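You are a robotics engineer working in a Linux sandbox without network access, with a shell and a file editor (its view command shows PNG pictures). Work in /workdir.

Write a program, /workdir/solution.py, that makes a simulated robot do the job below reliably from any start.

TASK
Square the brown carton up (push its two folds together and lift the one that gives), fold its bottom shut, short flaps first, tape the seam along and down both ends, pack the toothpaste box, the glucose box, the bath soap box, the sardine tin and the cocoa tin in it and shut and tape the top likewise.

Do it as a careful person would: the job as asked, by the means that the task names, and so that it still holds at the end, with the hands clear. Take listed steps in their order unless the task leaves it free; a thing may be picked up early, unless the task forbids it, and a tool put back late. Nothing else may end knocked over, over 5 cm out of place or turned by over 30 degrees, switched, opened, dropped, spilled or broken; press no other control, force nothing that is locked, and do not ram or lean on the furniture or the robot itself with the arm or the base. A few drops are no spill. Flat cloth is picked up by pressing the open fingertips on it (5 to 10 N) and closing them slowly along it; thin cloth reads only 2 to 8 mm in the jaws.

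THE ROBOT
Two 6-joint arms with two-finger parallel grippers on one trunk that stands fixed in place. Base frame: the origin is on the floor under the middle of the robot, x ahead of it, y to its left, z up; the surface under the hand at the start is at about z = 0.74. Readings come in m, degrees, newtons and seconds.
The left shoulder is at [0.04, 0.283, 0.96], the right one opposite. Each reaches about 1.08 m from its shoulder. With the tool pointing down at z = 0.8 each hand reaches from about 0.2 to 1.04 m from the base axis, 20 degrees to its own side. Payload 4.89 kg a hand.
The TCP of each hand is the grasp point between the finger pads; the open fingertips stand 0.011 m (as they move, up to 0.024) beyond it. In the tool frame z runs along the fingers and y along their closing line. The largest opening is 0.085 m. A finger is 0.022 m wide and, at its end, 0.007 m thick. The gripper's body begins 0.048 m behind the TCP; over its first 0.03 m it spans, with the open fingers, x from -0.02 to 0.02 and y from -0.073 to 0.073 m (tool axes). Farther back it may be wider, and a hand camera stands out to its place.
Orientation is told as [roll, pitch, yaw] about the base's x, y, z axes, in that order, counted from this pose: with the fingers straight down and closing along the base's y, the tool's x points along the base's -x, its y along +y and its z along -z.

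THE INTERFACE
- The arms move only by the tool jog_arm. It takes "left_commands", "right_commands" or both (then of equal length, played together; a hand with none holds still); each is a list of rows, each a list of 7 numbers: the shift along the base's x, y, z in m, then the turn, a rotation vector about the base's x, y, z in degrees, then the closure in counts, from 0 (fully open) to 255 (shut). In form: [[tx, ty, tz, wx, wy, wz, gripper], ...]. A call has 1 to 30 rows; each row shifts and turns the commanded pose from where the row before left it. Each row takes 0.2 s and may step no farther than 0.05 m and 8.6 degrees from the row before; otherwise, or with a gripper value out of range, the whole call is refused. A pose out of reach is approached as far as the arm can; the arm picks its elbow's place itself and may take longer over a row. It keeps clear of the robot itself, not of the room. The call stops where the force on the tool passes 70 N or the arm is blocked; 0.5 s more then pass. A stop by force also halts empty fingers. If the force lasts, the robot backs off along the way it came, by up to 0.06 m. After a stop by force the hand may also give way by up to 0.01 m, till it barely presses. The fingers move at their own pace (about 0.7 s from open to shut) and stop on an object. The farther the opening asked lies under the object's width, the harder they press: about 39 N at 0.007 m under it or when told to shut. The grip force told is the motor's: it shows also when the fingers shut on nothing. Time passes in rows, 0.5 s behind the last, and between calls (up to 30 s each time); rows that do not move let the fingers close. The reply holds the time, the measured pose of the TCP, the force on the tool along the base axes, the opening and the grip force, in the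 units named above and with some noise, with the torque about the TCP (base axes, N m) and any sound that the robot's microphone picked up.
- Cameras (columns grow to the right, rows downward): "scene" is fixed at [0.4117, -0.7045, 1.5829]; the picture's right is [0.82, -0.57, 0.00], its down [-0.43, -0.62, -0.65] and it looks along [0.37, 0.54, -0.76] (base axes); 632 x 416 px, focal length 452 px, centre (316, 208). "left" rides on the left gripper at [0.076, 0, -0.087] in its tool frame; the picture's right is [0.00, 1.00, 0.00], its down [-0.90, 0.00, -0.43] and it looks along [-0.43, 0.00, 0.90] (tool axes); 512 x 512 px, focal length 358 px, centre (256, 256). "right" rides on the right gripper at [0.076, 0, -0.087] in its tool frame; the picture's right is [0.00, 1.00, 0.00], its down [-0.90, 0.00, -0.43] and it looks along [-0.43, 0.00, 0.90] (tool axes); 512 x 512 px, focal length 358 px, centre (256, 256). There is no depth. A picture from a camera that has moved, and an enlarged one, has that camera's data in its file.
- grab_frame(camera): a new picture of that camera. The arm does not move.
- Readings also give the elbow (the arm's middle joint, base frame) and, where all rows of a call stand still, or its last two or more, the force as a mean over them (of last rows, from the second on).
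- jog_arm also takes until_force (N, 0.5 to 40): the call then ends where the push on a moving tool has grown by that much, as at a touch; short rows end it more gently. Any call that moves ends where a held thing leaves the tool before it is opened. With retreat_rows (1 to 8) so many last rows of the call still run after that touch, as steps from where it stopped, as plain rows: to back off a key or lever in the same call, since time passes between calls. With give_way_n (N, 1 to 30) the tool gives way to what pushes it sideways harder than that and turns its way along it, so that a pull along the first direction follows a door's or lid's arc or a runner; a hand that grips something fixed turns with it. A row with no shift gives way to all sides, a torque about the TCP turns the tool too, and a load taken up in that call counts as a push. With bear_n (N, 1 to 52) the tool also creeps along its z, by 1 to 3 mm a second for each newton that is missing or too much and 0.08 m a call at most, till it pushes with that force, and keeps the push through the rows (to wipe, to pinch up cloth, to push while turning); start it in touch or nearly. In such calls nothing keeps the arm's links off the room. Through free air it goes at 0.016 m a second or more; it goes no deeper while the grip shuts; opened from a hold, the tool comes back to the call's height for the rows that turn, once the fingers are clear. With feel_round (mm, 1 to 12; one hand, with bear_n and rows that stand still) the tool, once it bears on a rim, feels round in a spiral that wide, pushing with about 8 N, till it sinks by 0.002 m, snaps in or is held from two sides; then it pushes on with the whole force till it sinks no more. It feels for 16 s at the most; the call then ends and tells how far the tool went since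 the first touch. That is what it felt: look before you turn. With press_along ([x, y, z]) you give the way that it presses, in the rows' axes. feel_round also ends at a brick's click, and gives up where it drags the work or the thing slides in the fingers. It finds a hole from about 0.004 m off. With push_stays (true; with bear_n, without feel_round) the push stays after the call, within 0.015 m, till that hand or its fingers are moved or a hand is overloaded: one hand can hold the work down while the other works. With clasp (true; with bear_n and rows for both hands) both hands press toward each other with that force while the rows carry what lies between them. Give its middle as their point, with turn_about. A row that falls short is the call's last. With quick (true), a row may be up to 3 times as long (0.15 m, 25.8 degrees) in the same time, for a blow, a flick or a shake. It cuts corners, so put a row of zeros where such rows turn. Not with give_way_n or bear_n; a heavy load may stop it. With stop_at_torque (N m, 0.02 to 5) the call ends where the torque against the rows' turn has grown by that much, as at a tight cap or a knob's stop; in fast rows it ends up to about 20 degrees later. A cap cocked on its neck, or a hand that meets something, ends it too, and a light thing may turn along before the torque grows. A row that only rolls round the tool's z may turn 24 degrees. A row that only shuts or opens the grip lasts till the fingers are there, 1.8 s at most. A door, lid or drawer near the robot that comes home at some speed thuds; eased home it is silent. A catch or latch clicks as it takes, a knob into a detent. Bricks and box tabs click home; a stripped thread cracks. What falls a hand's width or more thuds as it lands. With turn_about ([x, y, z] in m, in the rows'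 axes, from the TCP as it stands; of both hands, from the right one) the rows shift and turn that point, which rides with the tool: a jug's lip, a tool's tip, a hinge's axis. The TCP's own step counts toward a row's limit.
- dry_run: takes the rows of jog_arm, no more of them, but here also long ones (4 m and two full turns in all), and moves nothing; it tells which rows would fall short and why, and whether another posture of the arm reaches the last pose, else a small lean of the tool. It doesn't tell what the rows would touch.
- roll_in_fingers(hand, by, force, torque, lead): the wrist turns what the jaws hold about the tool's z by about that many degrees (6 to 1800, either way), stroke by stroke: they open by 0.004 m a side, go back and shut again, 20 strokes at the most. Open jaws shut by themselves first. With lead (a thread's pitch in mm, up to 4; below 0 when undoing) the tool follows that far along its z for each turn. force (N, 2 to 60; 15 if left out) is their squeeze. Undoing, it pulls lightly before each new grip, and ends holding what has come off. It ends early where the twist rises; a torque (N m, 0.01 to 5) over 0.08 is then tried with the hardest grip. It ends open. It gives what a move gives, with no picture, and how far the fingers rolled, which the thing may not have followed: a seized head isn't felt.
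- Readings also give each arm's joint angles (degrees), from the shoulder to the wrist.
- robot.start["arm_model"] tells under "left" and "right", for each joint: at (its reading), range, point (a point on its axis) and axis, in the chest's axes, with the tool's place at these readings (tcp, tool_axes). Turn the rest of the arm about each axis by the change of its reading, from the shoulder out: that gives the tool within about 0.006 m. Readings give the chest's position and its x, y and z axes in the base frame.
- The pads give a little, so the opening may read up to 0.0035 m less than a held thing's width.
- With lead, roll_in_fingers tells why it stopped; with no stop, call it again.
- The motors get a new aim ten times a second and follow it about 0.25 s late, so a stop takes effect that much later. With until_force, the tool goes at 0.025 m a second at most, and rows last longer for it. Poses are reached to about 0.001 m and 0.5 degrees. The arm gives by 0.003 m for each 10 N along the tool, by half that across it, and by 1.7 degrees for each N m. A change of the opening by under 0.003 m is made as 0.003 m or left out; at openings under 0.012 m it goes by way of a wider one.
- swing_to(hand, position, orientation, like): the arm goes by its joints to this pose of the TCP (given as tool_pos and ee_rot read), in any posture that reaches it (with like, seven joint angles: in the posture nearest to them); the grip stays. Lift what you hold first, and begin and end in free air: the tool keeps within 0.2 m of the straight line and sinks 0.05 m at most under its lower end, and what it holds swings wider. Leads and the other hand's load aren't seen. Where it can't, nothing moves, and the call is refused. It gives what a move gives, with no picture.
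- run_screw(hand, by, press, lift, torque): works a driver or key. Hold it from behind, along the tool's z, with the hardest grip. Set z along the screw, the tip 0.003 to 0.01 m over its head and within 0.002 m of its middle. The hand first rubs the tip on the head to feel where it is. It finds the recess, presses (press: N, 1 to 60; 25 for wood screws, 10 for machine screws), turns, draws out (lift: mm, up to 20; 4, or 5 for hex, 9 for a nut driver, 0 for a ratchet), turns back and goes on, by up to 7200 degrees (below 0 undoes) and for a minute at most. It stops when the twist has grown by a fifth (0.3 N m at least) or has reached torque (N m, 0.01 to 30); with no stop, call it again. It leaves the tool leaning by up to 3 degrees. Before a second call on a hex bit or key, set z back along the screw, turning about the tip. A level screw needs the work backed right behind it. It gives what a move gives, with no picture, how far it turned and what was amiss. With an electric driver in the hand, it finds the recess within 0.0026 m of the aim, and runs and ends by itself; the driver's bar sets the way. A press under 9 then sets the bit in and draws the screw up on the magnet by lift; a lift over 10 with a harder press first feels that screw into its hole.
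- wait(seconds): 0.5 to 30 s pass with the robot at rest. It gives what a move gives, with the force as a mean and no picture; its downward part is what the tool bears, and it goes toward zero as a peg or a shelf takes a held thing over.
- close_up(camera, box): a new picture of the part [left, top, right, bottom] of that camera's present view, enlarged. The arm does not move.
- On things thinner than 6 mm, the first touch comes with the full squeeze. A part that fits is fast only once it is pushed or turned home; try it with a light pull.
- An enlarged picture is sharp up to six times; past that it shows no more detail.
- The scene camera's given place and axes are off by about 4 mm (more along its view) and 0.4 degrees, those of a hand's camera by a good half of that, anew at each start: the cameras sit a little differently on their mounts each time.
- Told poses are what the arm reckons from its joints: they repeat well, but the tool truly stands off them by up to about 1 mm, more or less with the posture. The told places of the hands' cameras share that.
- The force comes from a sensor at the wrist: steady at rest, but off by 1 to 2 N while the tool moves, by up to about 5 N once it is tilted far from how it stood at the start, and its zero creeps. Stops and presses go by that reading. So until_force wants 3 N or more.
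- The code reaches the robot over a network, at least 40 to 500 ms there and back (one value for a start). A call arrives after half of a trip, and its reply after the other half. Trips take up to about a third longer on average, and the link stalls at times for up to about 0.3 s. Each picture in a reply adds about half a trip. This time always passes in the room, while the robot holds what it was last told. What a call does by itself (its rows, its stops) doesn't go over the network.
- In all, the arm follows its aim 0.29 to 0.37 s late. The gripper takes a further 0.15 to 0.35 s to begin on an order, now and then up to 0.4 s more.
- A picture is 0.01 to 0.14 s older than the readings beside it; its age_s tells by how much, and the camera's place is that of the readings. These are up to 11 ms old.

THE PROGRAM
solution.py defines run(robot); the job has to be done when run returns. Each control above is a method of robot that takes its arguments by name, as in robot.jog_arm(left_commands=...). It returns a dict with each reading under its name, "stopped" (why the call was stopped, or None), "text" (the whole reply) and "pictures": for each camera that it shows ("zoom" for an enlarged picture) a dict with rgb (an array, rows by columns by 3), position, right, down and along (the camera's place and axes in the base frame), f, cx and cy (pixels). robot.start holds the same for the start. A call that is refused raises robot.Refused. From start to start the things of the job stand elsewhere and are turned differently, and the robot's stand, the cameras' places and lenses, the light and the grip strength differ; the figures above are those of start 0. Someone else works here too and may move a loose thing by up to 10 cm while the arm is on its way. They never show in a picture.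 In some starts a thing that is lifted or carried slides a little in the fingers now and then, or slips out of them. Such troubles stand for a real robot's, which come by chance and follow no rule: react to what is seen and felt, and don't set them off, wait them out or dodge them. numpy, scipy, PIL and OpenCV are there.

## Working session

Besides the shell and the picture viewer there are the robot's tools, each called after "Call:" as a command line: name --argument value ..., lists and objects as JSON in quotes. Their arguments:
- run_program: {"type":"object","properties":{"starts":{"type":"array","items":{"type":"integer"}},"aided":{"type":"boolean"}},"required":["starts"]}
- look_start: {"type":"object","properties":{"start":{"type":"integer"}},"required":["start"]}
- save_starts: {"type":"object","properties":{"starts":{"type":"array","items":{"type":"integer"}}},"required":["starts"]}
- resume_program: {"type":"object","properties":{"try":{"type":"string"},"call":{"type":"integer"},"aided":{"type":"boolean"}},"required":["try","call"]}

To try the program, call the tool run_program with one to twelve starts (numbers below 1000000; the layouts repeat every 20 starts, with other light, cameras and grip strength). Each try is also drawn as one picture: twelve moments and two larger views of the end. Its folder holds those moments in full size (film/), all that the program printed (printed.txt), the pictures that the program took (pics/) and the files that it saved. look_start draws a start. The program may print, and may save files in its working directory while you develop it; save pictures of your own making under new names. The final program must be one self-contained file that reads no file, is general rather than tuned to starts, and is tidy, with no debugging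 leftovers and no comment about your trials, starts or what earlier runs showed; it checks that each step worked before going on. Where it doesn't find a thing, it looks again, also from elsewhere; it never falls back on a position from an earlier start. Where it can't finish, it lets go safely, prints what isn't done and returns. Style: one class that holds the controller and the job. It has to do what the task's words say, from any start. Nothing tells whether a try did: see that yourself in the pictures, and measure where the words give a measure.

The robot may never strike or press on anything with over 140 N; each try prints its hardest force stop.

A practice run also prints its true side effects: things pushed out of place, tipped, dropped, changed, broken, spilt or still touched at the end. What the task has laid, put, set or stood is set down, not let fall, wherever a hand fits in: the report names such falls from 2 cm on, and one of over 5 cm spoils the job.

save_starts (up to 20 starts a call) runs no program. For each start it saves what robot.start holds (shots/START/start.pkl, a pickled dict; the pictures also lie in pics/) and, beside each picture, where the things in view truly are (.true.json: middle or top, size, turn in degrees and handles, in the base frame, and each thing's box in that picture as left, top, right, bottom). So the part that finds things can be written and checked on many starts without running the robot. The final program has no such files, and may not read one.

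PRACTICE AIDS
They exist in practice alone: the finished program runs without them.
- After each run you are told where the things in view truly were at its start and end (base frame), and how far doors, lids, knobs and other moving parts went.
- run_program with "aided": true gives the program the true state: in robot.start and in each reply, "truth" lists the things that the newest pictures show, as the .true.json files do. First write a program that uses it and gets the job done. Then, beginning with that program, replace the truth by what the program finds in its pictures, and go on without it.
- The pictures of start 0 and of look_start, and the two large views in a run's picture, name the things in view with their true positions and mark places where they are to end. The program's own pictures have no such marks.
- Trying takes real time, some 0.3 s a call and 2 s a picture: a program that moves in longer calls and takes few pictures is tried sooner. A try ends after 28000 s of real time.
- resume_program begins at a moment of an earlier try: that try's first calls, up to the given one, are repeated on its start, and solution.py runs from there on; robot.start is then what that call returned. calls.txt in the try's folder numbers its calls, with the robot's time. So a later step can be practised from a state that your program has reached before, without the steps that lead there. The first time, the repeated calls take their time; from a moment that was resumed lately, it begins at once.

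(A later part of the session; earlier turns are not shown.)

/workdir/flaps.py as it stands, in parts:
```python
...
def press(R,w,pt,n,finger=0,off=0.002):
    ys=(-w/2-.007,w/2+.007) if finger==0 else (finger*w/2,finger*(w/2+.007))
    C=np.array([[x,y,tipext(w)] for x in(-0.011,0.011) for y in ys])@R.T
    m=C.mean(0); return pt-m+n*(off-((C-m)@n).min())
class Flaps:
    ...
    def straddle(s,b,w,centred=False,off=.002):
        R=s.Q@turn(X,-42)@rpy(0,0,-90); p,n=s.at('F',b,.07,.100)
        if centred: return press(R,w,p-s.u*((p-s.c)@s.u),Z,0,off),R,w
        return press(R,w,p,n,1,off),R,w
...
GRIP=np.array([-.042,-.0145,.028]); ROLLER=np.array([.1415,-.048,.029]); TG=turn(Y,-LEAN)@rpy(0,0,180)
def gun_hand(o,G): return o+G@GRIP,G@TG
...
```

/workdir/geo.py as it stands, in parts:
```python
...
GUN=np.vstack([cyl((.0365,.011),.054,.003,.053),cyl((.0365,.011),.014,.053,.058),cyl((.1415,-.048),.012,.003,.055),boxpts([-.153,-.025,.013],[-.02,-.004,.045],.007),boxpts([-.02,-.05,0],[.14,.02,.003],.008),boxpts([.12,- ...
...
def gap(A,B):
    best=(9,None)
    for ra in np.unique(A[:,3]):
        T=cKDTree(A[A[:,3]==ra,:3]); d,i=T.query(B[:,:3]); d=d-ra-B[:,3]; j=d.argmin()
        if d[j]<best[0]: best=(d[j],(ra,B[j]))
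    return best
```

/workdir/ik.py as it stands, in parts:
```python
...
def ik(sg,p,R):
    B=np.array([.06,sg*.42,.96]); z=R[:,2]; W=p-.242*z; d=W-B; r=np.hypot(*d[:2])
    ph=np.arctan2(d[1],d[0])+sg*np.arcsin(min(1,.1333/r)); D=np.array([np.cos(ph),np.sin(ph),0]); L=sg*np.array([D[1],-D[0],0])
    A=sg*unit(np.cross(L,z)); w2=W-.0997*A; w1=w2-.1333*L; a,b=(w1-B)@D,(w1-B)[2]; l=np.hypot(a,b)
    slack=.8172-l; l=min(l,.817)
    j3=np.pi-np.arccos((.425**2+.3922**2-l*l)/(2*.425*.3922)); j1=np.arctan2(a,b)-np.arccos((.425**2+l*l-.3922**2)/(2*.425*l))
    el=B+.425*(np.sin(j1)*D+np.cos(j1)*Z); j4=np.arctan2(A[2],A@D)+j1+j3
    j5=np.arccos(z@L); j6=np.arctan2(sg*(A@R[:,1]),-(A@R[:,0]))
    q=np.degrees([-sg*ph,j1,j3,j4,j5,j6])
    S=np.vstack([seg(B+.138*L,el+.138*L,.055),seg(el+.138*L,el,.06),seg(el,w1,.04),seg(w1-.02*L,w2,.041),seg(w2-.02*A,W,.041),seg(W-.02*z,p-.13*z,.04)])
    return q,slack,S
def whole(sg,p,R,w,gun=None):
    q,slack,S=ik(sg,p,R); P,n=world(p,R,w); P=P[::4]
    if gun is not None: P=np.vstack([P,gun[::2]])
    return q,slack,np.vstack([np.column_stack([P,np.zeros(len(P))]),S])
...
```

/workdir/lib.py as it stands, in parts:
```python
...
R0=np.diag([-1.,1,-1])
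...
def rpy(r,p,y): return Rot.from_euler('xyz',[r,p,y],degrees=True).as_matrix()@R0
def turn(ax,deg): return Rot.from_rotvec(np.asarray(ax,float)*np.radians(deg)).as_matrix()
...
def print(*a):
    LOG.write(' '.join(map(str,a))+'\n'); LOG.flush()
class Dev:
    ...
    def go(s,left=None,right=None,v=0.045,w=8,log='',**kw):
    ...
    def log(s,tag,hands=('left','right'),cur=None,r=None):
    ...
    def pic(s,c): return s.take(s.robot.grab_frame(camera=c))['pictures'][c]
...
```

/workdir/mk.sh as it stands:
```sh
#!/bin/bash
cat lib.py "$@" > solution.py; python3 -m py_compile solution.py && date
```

```bash
cd /workdir; sed -i 's/j6=np.arctan2(sg\*(A@R/j6=np.arctan2(-sg*(A@R/' ik.py; cat > tmp/t3.py <<'E'
import sys; sys.path.insert(0,'/workdir')
from ik import *
import itertools
exec(open('/workdir/flaps.py').read())
def gun(F,y,z,th,lean):
    G=F.Q@turn(Y,-90)@turn(Z,270-th); o=F.c+y*F.v+z*Z-G@ROLLER
    return whole(-1,o+G@GRIP,G@turn(Y,-lean)@rpy(0,0,180),.022,GUN@G.T+o)
PATH=[(-.136,-.045,145),(-.13,.01,100),(-.12,.014,60),(-.03,.014,60),(.04,.014,60),(.122,.014,60),(.136,0,25),(.136,-.045,25),(.17,-.045,55)]
for lean in(25,40):
 for yaw in(0,20,40):
  for y in(-.25,-.12):
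   for x,z in((.48,.845),(.68,.845),(.48,.927),(.68,.927)):
    F=Flaps(np.array([x,y,z]),yaw); S=[gun(F,*k,lean) for k in PATH]; Q=np.array([s[0] for s in S])
    st=whole(1,*F.straddle(90,.028,True)); g1=min(gap(st[2],s[2])[0] for s in S[:4])
    best=(-9,)
    for hy,lf,ll,v in[(-135,25,20,.07),(-135,25,40,.08),(-160,15,40,.08),(-160,15,55,.08),(-90,30,40,.08),(-135,25,0,.06),(-160,15,20,.06)]:
        R=F.Q@turn(Y,lf)@turn(X,-ll)@rpy(0,0,hy); b=whole(1,press(R,0,F.c+.068*F.u+v*F.v,Z),R,0)
        if b[1]<.01: continue
        g=min(gap(b[2],s[2])[0] for s in S[3:]); best=max(best,(round(g*1000),hy,lf,ll,v,round(b[1],2),round(b[0][5])))
    print(lean,yaw,x,y,z,'| R j5 %.0f..%.0f j4 %.0f..%.0f j6 %.0f..%.0f j3<%.0f low %.3f'%(Q[:,4].min(),Q[:,4].max(),Q[:,3].min(),Q[:,3].max(),Q[:,5].min(),Q[:,5].max(),Q[:,2].max(),min((s[2][s[2][:,3]>0,2]-.04).min() for s in S)),'| str %.2f gap %.0f'%(st[1],g1*1000),best)
E
python3 tmp/t3.py
```

```text
25 0 0.48 -0.25 0.845 | R j5 15..165 j4 157..221 j6 -52..2 j3<162 low 0.827 | str 0.35 gap 71 (16, -135, 25, 20, 0.07, np.float64(0.13), -103)
25 0 0.68 -0.25 0.845 | R j5 27..154 j4 196..229 j6 -46..28 j3<130 low 0.795 | str 0.19 gap 71 (3, -90, 30, 40, 0.08, np.float64(0.02), -65)
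25 0 0.48 -0.25 0.927 | R j5 15..165 j4 129..198 j6 -52..2 j3<153 low 0.909 | str 0.33 gap 71 (16, -135, 25, 20, 0.07, np.float64(0.11), -103)
25 0 0.68 -0.25 0.927 | R j5 27..154 j4 186..218 j6 -46..28 j3<126 low 0.877 | str 0.17 gap 71 (-9,)
25 0 0.48 -0.12 0.845 | R j5 16..169 j4 158..257 j6 -11..14 j3<165 low 0.838 | str 0.43 gap 71 (12, -135, 25, 0, 0.06, np.float64(0.13), -109)
25 0 0.68 -0.12 0.845 | R j5 40..160 j4 180..244 j6 -37..40 j3<129 low 0.786 | str 0.25 gap 71 (13, -90, 30, 40, 0.08, np.float64(0.07), -77)
25 0 0.48 -0.12 0.927 | R j5 16..169 j4 149..218 j6 -11..14 j3<168 low 0.920 | str 0.41 gap 71 (11, -135, 25, 20, 0.07, np.float64(0.18), -113)
25 0 0.68 -0.12 0.927 | R j5 40..160 j4 172..233 j6 -37..40 j3<129 low 0.868 | str 0.23 gap 71 (-4, -135, 25, 40, 0.08, np.float64(0.07), -121)
25 20 0.48 -0.25 0.845 | R j5 15..154 j4 135..234 j6 -57..-16 j3<156 low 0.802 | str 0.39 gap 71 (27, -135, 25, 0, 0.06, np.float64(0.11), -83)
25 20 0.68 -0.25 0.845 | R j5 17..135 j4 188..232 j6 -56..4 j3<126 low 0.795 | str 0.25 gap 71 (21, -135, 25, 20, 0.07, np.float64(0.06), -88)
25 20 0.48 -0.25 0.927 | R j5 15..154 j4 120..224 j6 -57..-16 j3<149 low 0.884 | str 0.38 gap 71 (27, -135, 25, 0, 0.06, np.float64(0.09), -83)
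25 20 0.68 -0.25 0.927 | R j5 17..135 j4 179..224 j6 -56..4 j3<122 low 0.877 | str 0.24 gap 71 (21, -135, 25, 20, 0.07, np.float64(0.04), -88)
25 20 0.48 -0.12 0.845 | R j5 15..159 j4 202..221 j6 -39..-8 j3<149 low 0.807 | str 0.49 gap 71 (27, -135, 25, 0, 0.06, np.float64(0.19), -92)
25 20 0.68 -0.12 0.845 | R j5 25..144 j4 201..216 j6 -53..25 j3<118 low 0.797 | str 0.32 gap 71 (19, -135, 25, 20, 0.07, np.float64(0.11), -98)
25 20 0.48 -0.12 0.927 | R j5 15..159 j4 184..204 j6 -39..-8 j3<143 low 0.889 | str 0.47 gap 71 (21, -135, 25, 20, 0.07, np.float64(0.27), -93)
25 20 0.68 -0.12 0.927 | R j5 25..144 j4 188..209 j6 -53..25 j3<115 low 0.879 | str 0.31 gap 71 (19, -135, 25, 20, 0.07, np.float64(0.09), -98)
25 40 0.48 -0.25 0.845 | R j5 19..136 j4 101..262 j6 -75..-29 j3<160 low 0.795 | str 0.39 gap 71 (27, -135, 25, 0, 0.06, np.float64(0.18), -63)
25 40 0.68 -0.25 0.845 | R j5 14..109 j4 123..256 j6 -63..-37 j3<136 low 0.794 | str 0.27 gap 71 (27, -135, 25, 0, 0.06, np.float64(0.03), -71)
25 40 0.48 -0.25 0.927 | R j5 19..136 j4 90..248 j6 -75..-29 j3<152 low 0.877 | str 0.38 gap 71 (27, -135, 25, 0, 0.06, np.float64(0.16), -63)
25 40 0.68 -0.25 0.927 | R j5 14..109 j4 115..244 j6 -63..-37 j3<134 low 0.876 | str 0.26 gap 71 (27, -135, 25, 0, 0.06, np.float64(0.01), -71)
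25 40 0.48 -0.12 0.845 | R j5 14..143 j4 152..241 j6 -53..-23 j3<146 low 0.797 | str 0.51 gap 71 (27, -135, 25, 0, 0.06, np.float64(0.26), -73)
25 40 0.68 -0.12 0.845 | R j5 16..122 j4 166..239 j6 -61..-5 j3<122 low 0.794 | str 0.36 gap 71 (27, -135, 25, 0, 0.06, np.float64(0.1), -79)
25 40 0.48 -0.12 0.927 | R j5 14..143 j4 140..230 j6 -53..-23 j3<141 low 0.879 | str 0.49 gap 71 (27, -135, 25, 0, 0.06, np.float64(0.24), -73)
25 40 0.68 -0.12 0.927 | R j5 16..122 j4 159..230 j6 -61..-5 j3<118 low 0.876 | str 0.35 gap 71 (27, -135, 25, 0, 0.06, np.float64(0.07), -79)
40 0 0.48 -0.25 0.845 | R j5 26..164 j4 119..188 j6 -64..34 j3<151 low 0.886 | str 0.35 gap 69 (16, -135, 25, 20, 0.07, np.float64(0.13), -103)
40 0 0.68 -0.25 0.845 | R j5 23..162 j4 159..187 j6 -19..4 j3<125 low 0.875 | str 0.19 gap 69 (3, -90, 30, 40, 0.08, np.float64(0.02), -65)
40 0 0.48 -0.25 0.927 | R j5 26..164 j4 103..169 j6 -64..34 j3<141 low 0.920 | str 0.33 gap 69 (7, -135, 25, 20, 0.07, np.float64(0.11), -103)
40 0 0.68 -0.25 0.927 | R j5 23..162 j4 151..174 j6 -19..4 j3<121 low 0.920 | str 0.17 gap 69 (-9,)
40 0 0.48 -0.12 0.845 | R j5 22..162 j4 87..177 j6 -38..51 j3<161 low 0.886 | str 0.43 gap 69 (11, -135, 25, 20, 0.07, np.float64(0.2), -113)
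40 0 0.68 -0.12 0.845 | R j5 30..164 j4 122..210 j6 -8..19 j3<127 low 0.846 | str 0.25 gap 69 (13, -90, 30, 40, 0.08, np.float64(0.07), -77)
40 0 0.48 -0.12 0.927 | R j5 22..162 j4 77..159 j6 -38..51 j3<156 low 0.920 | str 0.41 gap 69 (7, -90, 30, 40, 0.08, np.float64(0.24), -72)
40 0 0.68 -0.12 0.927 | R j5 30..164 j4 114..198 j6 -8..19 j3<127 low 0.920 | str 0.23 gap 69 (2, -90, 30, 40, 0.08, np.float64(0.06), -77)
40 20 0.48 -0.25 0.845 | R j5 27..162 j4 108..194 j6 -68..1 j3<149 low 0.877 | str 0.39 gap 69 (27, -135, 25, 0, 0.06, np.float64(0.11), -83)
40 20 0.68 -0.25 0.845 | R j5 22..150 j4 131..208 j6 -41..-16 j3<121 low 0.833 | str 0.25 gap 69 (21, -135, 25, 20, 0.07, np.float64(0.06), -88)
40 20 0.48 -0.25 0.927 | R j5 27..162 j4 95..175 j6 -68..1 j3<141 low 0.920 | str 0.38 gap 69 (21, -135, 25, 20, 0.07, np.float64(0.2), -80)
40 20 0.68 -0.25 0.927 | R j5 22..150 j4 122..199 j6 -41..-16 j3<116 low 0.915 | str 0.24 gap 69 (15, -90, 30, 40, 0.08, np.float64(0.12), -36)
40 20 0.48 -0.12 0.845 | R j5 22..164 j4 143..192 j6 -44..11 j3<142 low 0.886 | str 0.49 gap 69 (1, -135, 25, 20, 0.07, np.float64(0.29), -93)
40 20 0.68 -0.12 0.845 | R j5 23..156 j4 164..188 j6 -32..-8 j3<113 low 0.844 | str 0.32 gap 69 (19, -135, 25, 20, 0.07, np.float64(0.11), -98)
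40 20 0.48 -0.12 0.927 | R j5 22..164 j4 127..175 j6 -44..11 j3<133 low 0.920 | str 0.47 gap 69 (-9,)
40 20 0.68 -0.12 0.927 | R j5 23..156 j4 155..178 j6 -32..-8 j3<108 low 0.920 | str 0.31 gap 69 (13, -135, 25, 20, 0.07, np.float64(0.09), -98)
40 40 0.48 -0.25 0.845 | R j5 32..152 j4 87..232 j6 -78..-19 j3<152 low 0.836 | str 0.39 gap 69 (27, -135, 25, 0, 0.06, np.float64(0.18), -63)
40 40 0.68 -0.25 0.845 | R j5 26..129 j4 84..238 j6 -63..-34 j3<132 low 0.822 | str 0.27 gap 69 (27, -135, 25, 0, 0.06, np.float64(0.03), -71)
40 40 0.48 -0.25 0.927 | R j5 32..152 j4 77..217 j6 -78..-19 j3<143 low 0.918 | str 0.38 gap 69 (27, -135, 25, 0, 0.06, np.float64(0.16), -63)
40 40 0.68 -0.25 0.927 | R j5 26..129 j4 75..226 j6 -63..-34 j3<129 low 0.904 | str 0.26 gap 69 (27, -135, 25, 0, 0.06, np.float64(0.01), -71)
40 40 0.48 -0.12 0.845 | R j5 25..156 j4 111..208 j6 -60..-10 j3<141 low 0.845 | str 0.51 gap 69 (27, -135, 25, 0, 0.06, np.float64(0.26), -73)
40 40 0.68 -0.12 0.845 | R j5 22..139 j4 111..220 j6 -51..-26 j3<117 low 0.825 | str 0.36 gap 69 (27, -135, 25, 0, 0.06, np.float64(0.1), -79)
40 40 0.48 -0.12 0.927 | R j5 25..156 j4 100..197 j6 -60..-10 j3<134 low 0.920 | str 0.49 gap 69 (27, -135, 25, 0, 0.06, np.float64(0.24), -73)
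40 40 0.68 -0.12 0.927 | R j5 22..139 j4 103..211 j6 -51..-26 j3<112 low 0.907 | str 0.35 gap 69 (27, -135, 25, 0, 0.06, np.float64(0.07), -79)
```

```bash
cd /workdir
for r in 005 006; do python3 - runs/${r}_start7 <<'PY'
import sys,re
t=open(sys.argv[1]+'/log.txt').read()
t=re.sub(r'\n   truth ',' =>',t); t=re.sub(r' +',' ',t).replace('[ ','[').replace(' ]',']'); t=re.sub(r'(bw|rw|[fblr][bt]f)=-?\d+ ?','',t); t=re.sub(r' e\[[^\]]*\] \dd','',t)
print('\n'.join(l[:190] for l in t.split('\n')[:24]))
PY
done
```

```text
[3.8] low |L [0.61 -0.1277 0.7635] F[-0.1,0.4,0.2] |R [0.6094 -0.5756 0.7639] F[0.2,0.0,0.6]
[5.8] push |R [0.6091 -0.5581 0.7637] F[0.5,-1.0,-0.4] STOP stopped in row 6 (right hand): the force on the tool changed
[7.1] press |R [0.6097 -0.5545 0.779] F[0.1,-7.9,-0.6] => ton:[0.611, -0.254, 0.746] y-90.0 t2 lw=2
[8.1] press 0.012 |R [0.6098 -0.5513 0.7803] F[0.5,-17.2,0.0] => ton:[0.611, -0.251, 0.746] y-90.0 t2 lw=2
[9.2] press 0.016 |R [0.6098 -0.5493 0.7811] F[0.4,-21.7,1.4] => ton:[0.611, -0.25, 0.742] y-90.0 t0 lw=8
[10.5] arc 14 |L [0.6104 -0.1215 0.7635] F[-0.5,15.1,1.7] |R [0.609 -0.5491 0.7945] F[0.7,-13.6,0.6] => ton:[0.611, -0.252, 0.742] y-90.0 t0 lw=12
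[12.2] arc 30 |L [0.6112 -0.1348 0.7632] F[0.3,10.3,0.0] |R [0.6092 -0.5502 0.8338] F[0.8,-8.8,1.8] => ton:[0.611, -0.266, 0.742] y-90.0 t0 lw=26
[15.2] arc 90 |L [0.6101 -0.2026 0.7659] F[-0.3,3.7,-2.0] |R [0.61 -0.4703 0.9211] F[1.7,-3.5,2.3] => ton:[0.61, -0.344, 0.747] y-90.0 t2 lw=94
[16.9] arc 110 |L [0.6101 -0.1995 0.7656] F[-0.9,3.1,-2.1] |R [0.6099 -0.408 0.9133] F[2.6,-3.0,4.7] => ton:[0.611, -0.373, 0.752] y-90.0 t5 lw=125
[19.1] left off |L [0.6099 -0.0609 0.8656] F[-0.6,0.0,-1.1] => ton:[0.611, -0.371, 0.742] y-90.0 t0 lw=119 
[20.6] arc 125 |R [0.6092 -0.3683 0.8926] F[3.2,-0.7,4.7] => ton:[0.611, -0.363, 0.742] y-90.0 t0 lw=132 
[21.6] arc 110 |R [0.6088 -0.4076 0.9129] F[2.9,-0.4,3.7] => ton:[0.611, -0.363, 0.742] y-90.0 t0 lw=117 
[22.9] arc 100 |R [0.6092 -0.4383 0.9199] F[2.1,0.5,3.1] => ton:[0.611, -0.363, 0.742] y-90.0 t0 lw=108 
[24.1] arc 90 |R [0.6098 -0.4693 0.9216] F[1.8,0.2,2.2] => ton:[0.611, -0.363, 0.742] y-90.0 t0 lw=98 
[25.4] arc 80 |R [0.6086 -0.488 0.9174] F[1.1,0.7,1.2] => ton:[0.611, -0.363, 0.742] y-90.0 t0 lw=93 
[27.5] arc 110 |R [0.6094 -0.4073 0.9128] F[3.0,-0.9,3.9] => ton:[0.611, -0.343, 0.742] y-90.0 t0 lw=112 
[29.6] arc 140 |R [0.6111 -0.338 0.8753] F[0.1,-14.2,39.3] => ton:[0.613, -0.33, 0.742] y-90.0 t0 lw=135 
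[31.3] arc 110 |R [0.6085 -0.4076 0.9123] F[3.2,0.5,4.0] => ton:[0.613, -0.33, 0.742] y-90.0 t0 lw=109 
[32.5] arc 100 |R [0.6093 -0.4377 0.9197] F[2.0,0.1,2.6] => ton:[0.613, -0.33, 0.742] y-90.0 t0 lw=98 
[33.8] arc 90 |R [0.6098 -0.4688 0.9214] F[1.5,0.3,1.8] => ton:[0.613, -0.33, 0.742] y-90.0 t0 lw=88 
[35.0] arc 80 |R [0.6097 -0.4884 0.9177] F[1.4,0.6,1.4] => ton:[0.613, -0.33, 0.742] y-90.0 t0 lw=82 
[37.1] arc 110 |R [0.6095 -0.4074 0.9132] F[2.9,-0.3,4.0] => ton:[0.613, -0.33, 0.742] y-90.0 t0 lw=109 
[40.0] arc 155 |R [0.613 -0.3296 0.8682] F[1.4,-2.5,8.3] STOP stopped in row 9 (right hand): the force on the tool passed ## stops so far: 1, the hardest at 79 N => ton:[0.616, -0.314, 0.742
[41.2] arc 110 |R [0.6084 -0.4096 0.914] F[2.7,0.1,3.8] ## stops so far: 1, the hardest at 79 N => ton:[0.616, -0.314, 0.742] y-90.0 t0 lw=104 
[53.5] back |R [0.6084 -0.4392 0.9194] F[3.1,0.5,3.6] ## stops so far: 1, the hardest at 79 N => ton:[0.616, -0.314, 0.742] y-90.0 t0 lw=93 
[55.2] back |R [0.6083 -0.4692 0.9221] F[2.3,0.5,3.6] ## stops so far: 1, the hardest at 79 N => ton:[0.616, -0.314, 0.742] y-90.0 t0 lw=86 
[56.9] back |R [0.6084 -0.499 0.919] F[2.9,0.0,4.0] ## stops so far: 1, the hardest at 79 N => ton:[0.616, -0.314, 0.742] y-90.0 t0 lw=86 
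[58.5] back |R [0.6081 -0.5291 0.9139] F[3.0,0.3,3.5] ## stops so far: 1, the hardest at 79 N => ton:[0.616, -0.314, 0.742] y-90.0 t0 lw=86 
[60.5] back |R [0.6086 -0.569 0.9136] F[3.0,0.3,3.4] ## stops so far: 1, the hardest at 79 N => ton:[0.616, -0.314, 0.742] y-90.0 t0 lw=86 
[66.4] wait |L [0.6108 -0.0571 0.865] F[-0.6,-0.4,-0.7] |R [0.6086 -0.5689 0.9138] F[2.9,0.5,3.7] ## stops so far: 1, the hardest at 79 N => ton:[0.616, -0.314, 0.742] y-90.0 t0 lw=86 
[68.8] off |R [0.6078 -0.629 0.9439] F[0.4,0.6,0.1] ## stops so far: 1, the hardest at 79 N
[71.9] near |L [0.6134 -0.1455 0.8304] F[-1.2,0.8,-0.8] |R [0.6123 -0.495 0.8291] F[-0.4,-0.5,0.6] ## stops so far: 1, the hardest at 79 N
[73.6] gap 0.13 |L [0.6131 -0.1754 0.8302] F[-1.2,1.2,-1.1] |R [0.612 -0.4652 0.8298] F[-0.8,-0.7,0.3] ## stops so far: 1, the hardest at 79 N => ton:[0.616, -0.314, 0.742] y-90.0 t0 lw=86 
[74.6] gap 0.124 |L [0.6129 -0.1809 0.8306] F[-1.7,2.6,-0.8] |R [0.6121 -0.4593 0.83] F[-0.9,-1.9,0.7] ## stops so far: 1, the hardest at 79 N => ton:[0.616, -0.318, 0.742] y-90.0 t0 lw=88 
[75.7] gap 0.121 |L [0.6133 -0.1822 0.83] F[-1.2,9.2,-0.5] |R [0.6122 -0.4584 0.8301] F[-1.0,-8.8,0.1] ## stops so far: 1, the hardest at 79 N => ton:[0.616, -0.32, 0.742] y-90.0 t0 lw=90 
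[76.7] gap 0.119 |L [0.6136 -0.1824 0.83] F[-1.3,13.3,-0.6] |R [0.612 -0.4584 0.8299] F[-1.1,-13.0,0.2] ## stops so far: 1, the hardest at 79 N => ton:[0.616, -0.32, 0.742] y-90.0 t0 lw=90 
[78.9] lift |L [0.6135 -0.1823 0.9123] F[-1.4,13.3,-2.6] |R [0.6123 -0.4582 0.9127] F[-1.2,-13.4,-0.5] ## stops so far: 1, the hardest at 79 N => ton:[0.617, -0.32, 0.824] y-90.0 t0 lw=90 
[82.8] turn |L [0.6201 -0.1824 0.9131] F[-1.5,11.3,-0.5] |R [0.6187 -0.4585 0.9133] F[-0.1,-11.9,-1.3] ## stops so far: 1, the hardest at 79 N => ton:[0.531, -0.32, 0.909] y-90.0 t90 lw=90 
[84.0] down |L [0.6201 -0.1822 0.8823] F[-0.5,13.1,-0.3] |R [0.6182 -0.4584 0.8819] F[0.7,-13.5,-1.5] ## stops so far: 1, the hardest at 79 N => ton:[0.531, -0.32, 0.878] y-91.0 t90 lw=90 
[85.2] down |L [0.6203 -0.1821 0.8804] F[-0.7,2.3,-0.3] |R [0.6186 -0.4589 0.8811] F[0.7,-2.8,-2.2] STOP stopped in row 1 (right hand): the force on the tool changed ## stops so far: 1, the 
[0.616 -0.3201 0.8773]
[86.7] open |L [0.6191 -0.17 0.8804] F[-1.0,-0.5,0.1] |R [0.6187 -0.469 0.8806] F[0.4,-0.3,-1.2] ## stops so far: 1, the hardest at 79 N => ton:[0.531, -0.32, 0.876] y-90.0 t90 lw=90 
[87.8] open |L [0.618 -0.1359 0.8807] F[-0.8,-0.5,0.1] |R [0.6185 -0.5049 0.8804] F[0.6,-0.3,-1.4] ## stops so far: 1, the hardest at 79 N => ton:[0.531, -0.32, 0.876] y-90.0 t90 lw=90 => to
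right wall [0.532, -0.44, 0.876] [0.0, 0.0, 1.0] [0.618, -0.442, 0.876]
left wall [0.704, -0.2, 0.876] [0.0, 0.0, 1.0] [0.619, -0.198, 0.876]
right bottom flap [0.617, -0.442, 0.923] [-1.0, 0.0, 0.0] [0.617, -0.442, 0.966]
left bottom flap [0.619, -0.198, 0.923] [1.0, 0.0, 0.0] [0.619, -0.198, 0.966]
right top flap [0.617, -0.442, 0.83] [1.0, 0.0, 0.0] [0.617, -0.442, 0.787]
```

View /workdir/runs/017_start2/film.png

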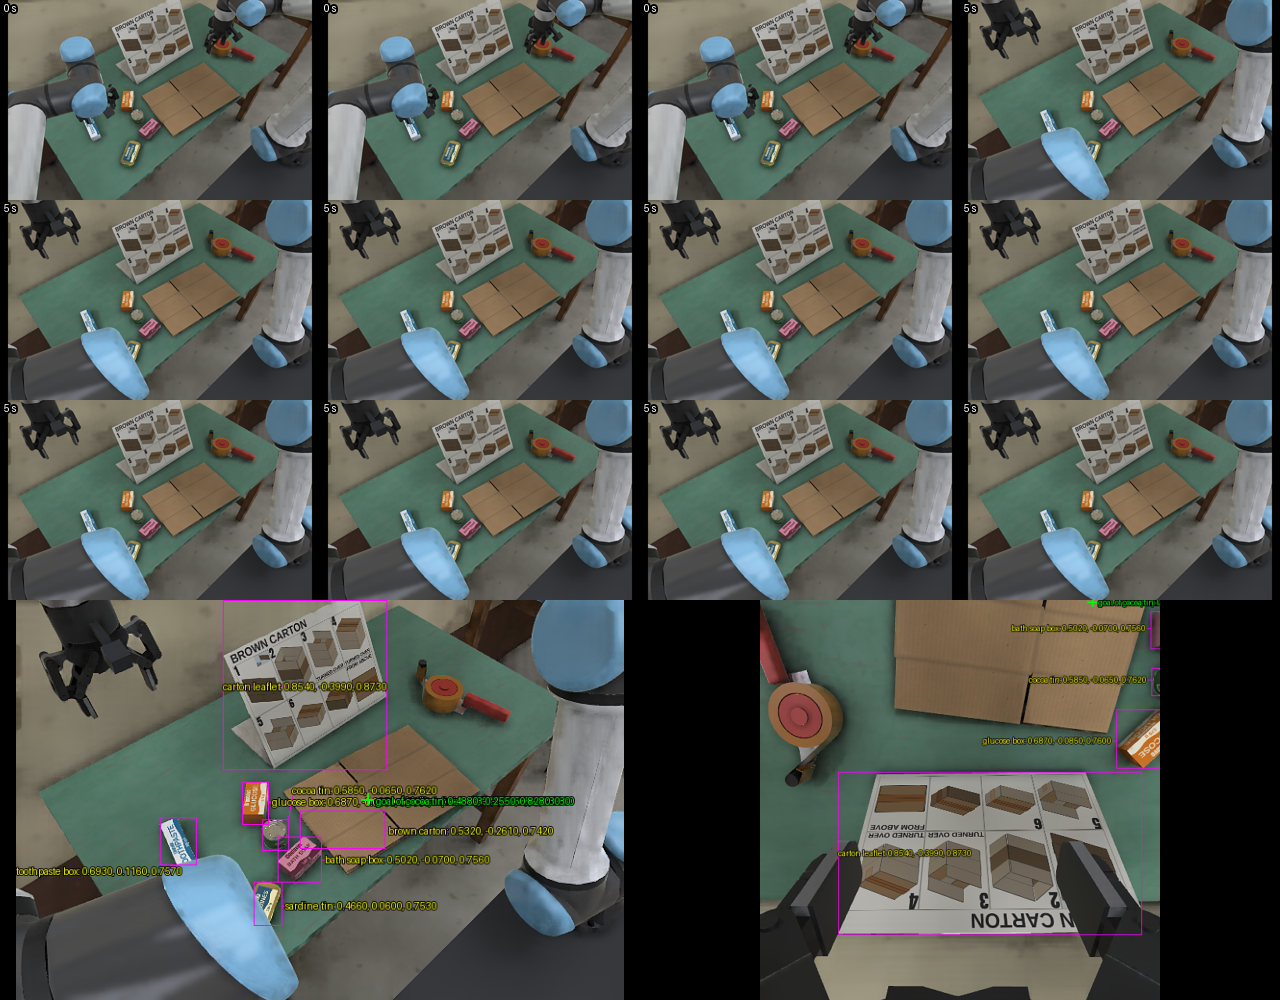

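```bash
cd /workdir; cat > e9.py <<'E'
def run(robot):
    s=Dev(robot); shots=[]
    def snap(*cams):
        for c in cams: s.pic(c); shots.append((c,dict(s.T)))
    s.go(left=[([.45,.12,1.24],R0)],right=[([.45,-.46,1.24],R0)],log='a',v=.05); snap('left','right')
    s.go(left=[([.68,.10,1.2],turn(Y,5)@R0)],right=[([.68,-.44,1.2],turn(Y,5)@R0)],log='b',v=.05); snap('left','right')
    g=s.T.get('red tape gun')
    if g:
        p,R=gun_hand(np.array([*g['centre'][:2],.74]),turn(Z,max(g['yaw'],0)))
        s.go(right=[([.6,-.6,1.1],rpy(0,0,-85)),(p+.2*Z,R)],w=8.5,log='gun'); snap('right'); s.go(right=[(p+.08*Z,R)]); snap('right')
    for n in('toothpaste box','glucose box','bath soap box','sardine tin','cocoa tin'):
        t=s.T.get(n)
        if not t: print('missing',n); continue
        p=np.array([*t['centre'][:2],.90]); d=p[:2]-[.06,.42]; r=np.linalg.norm(d); p[:2]-=d/r*max(0,r-.85)
        s.go(left=[(s.cmd['left'][0]*[1,1,0]+.95*Z,s.cmd['left'][1]),(p,rpy(0,0,(t['yaw']+90)%180-90))],w=8.5,log=n); snap('left')
        print(t['centre'],s.T[n]['centre'])
    json.dump(s.T,open('truth.json','w')); json.dump(shots,open('shots.json','w'))
E
./mk.sh flaps.py e9.py
```

```text
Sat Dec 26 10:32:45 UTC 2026
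```

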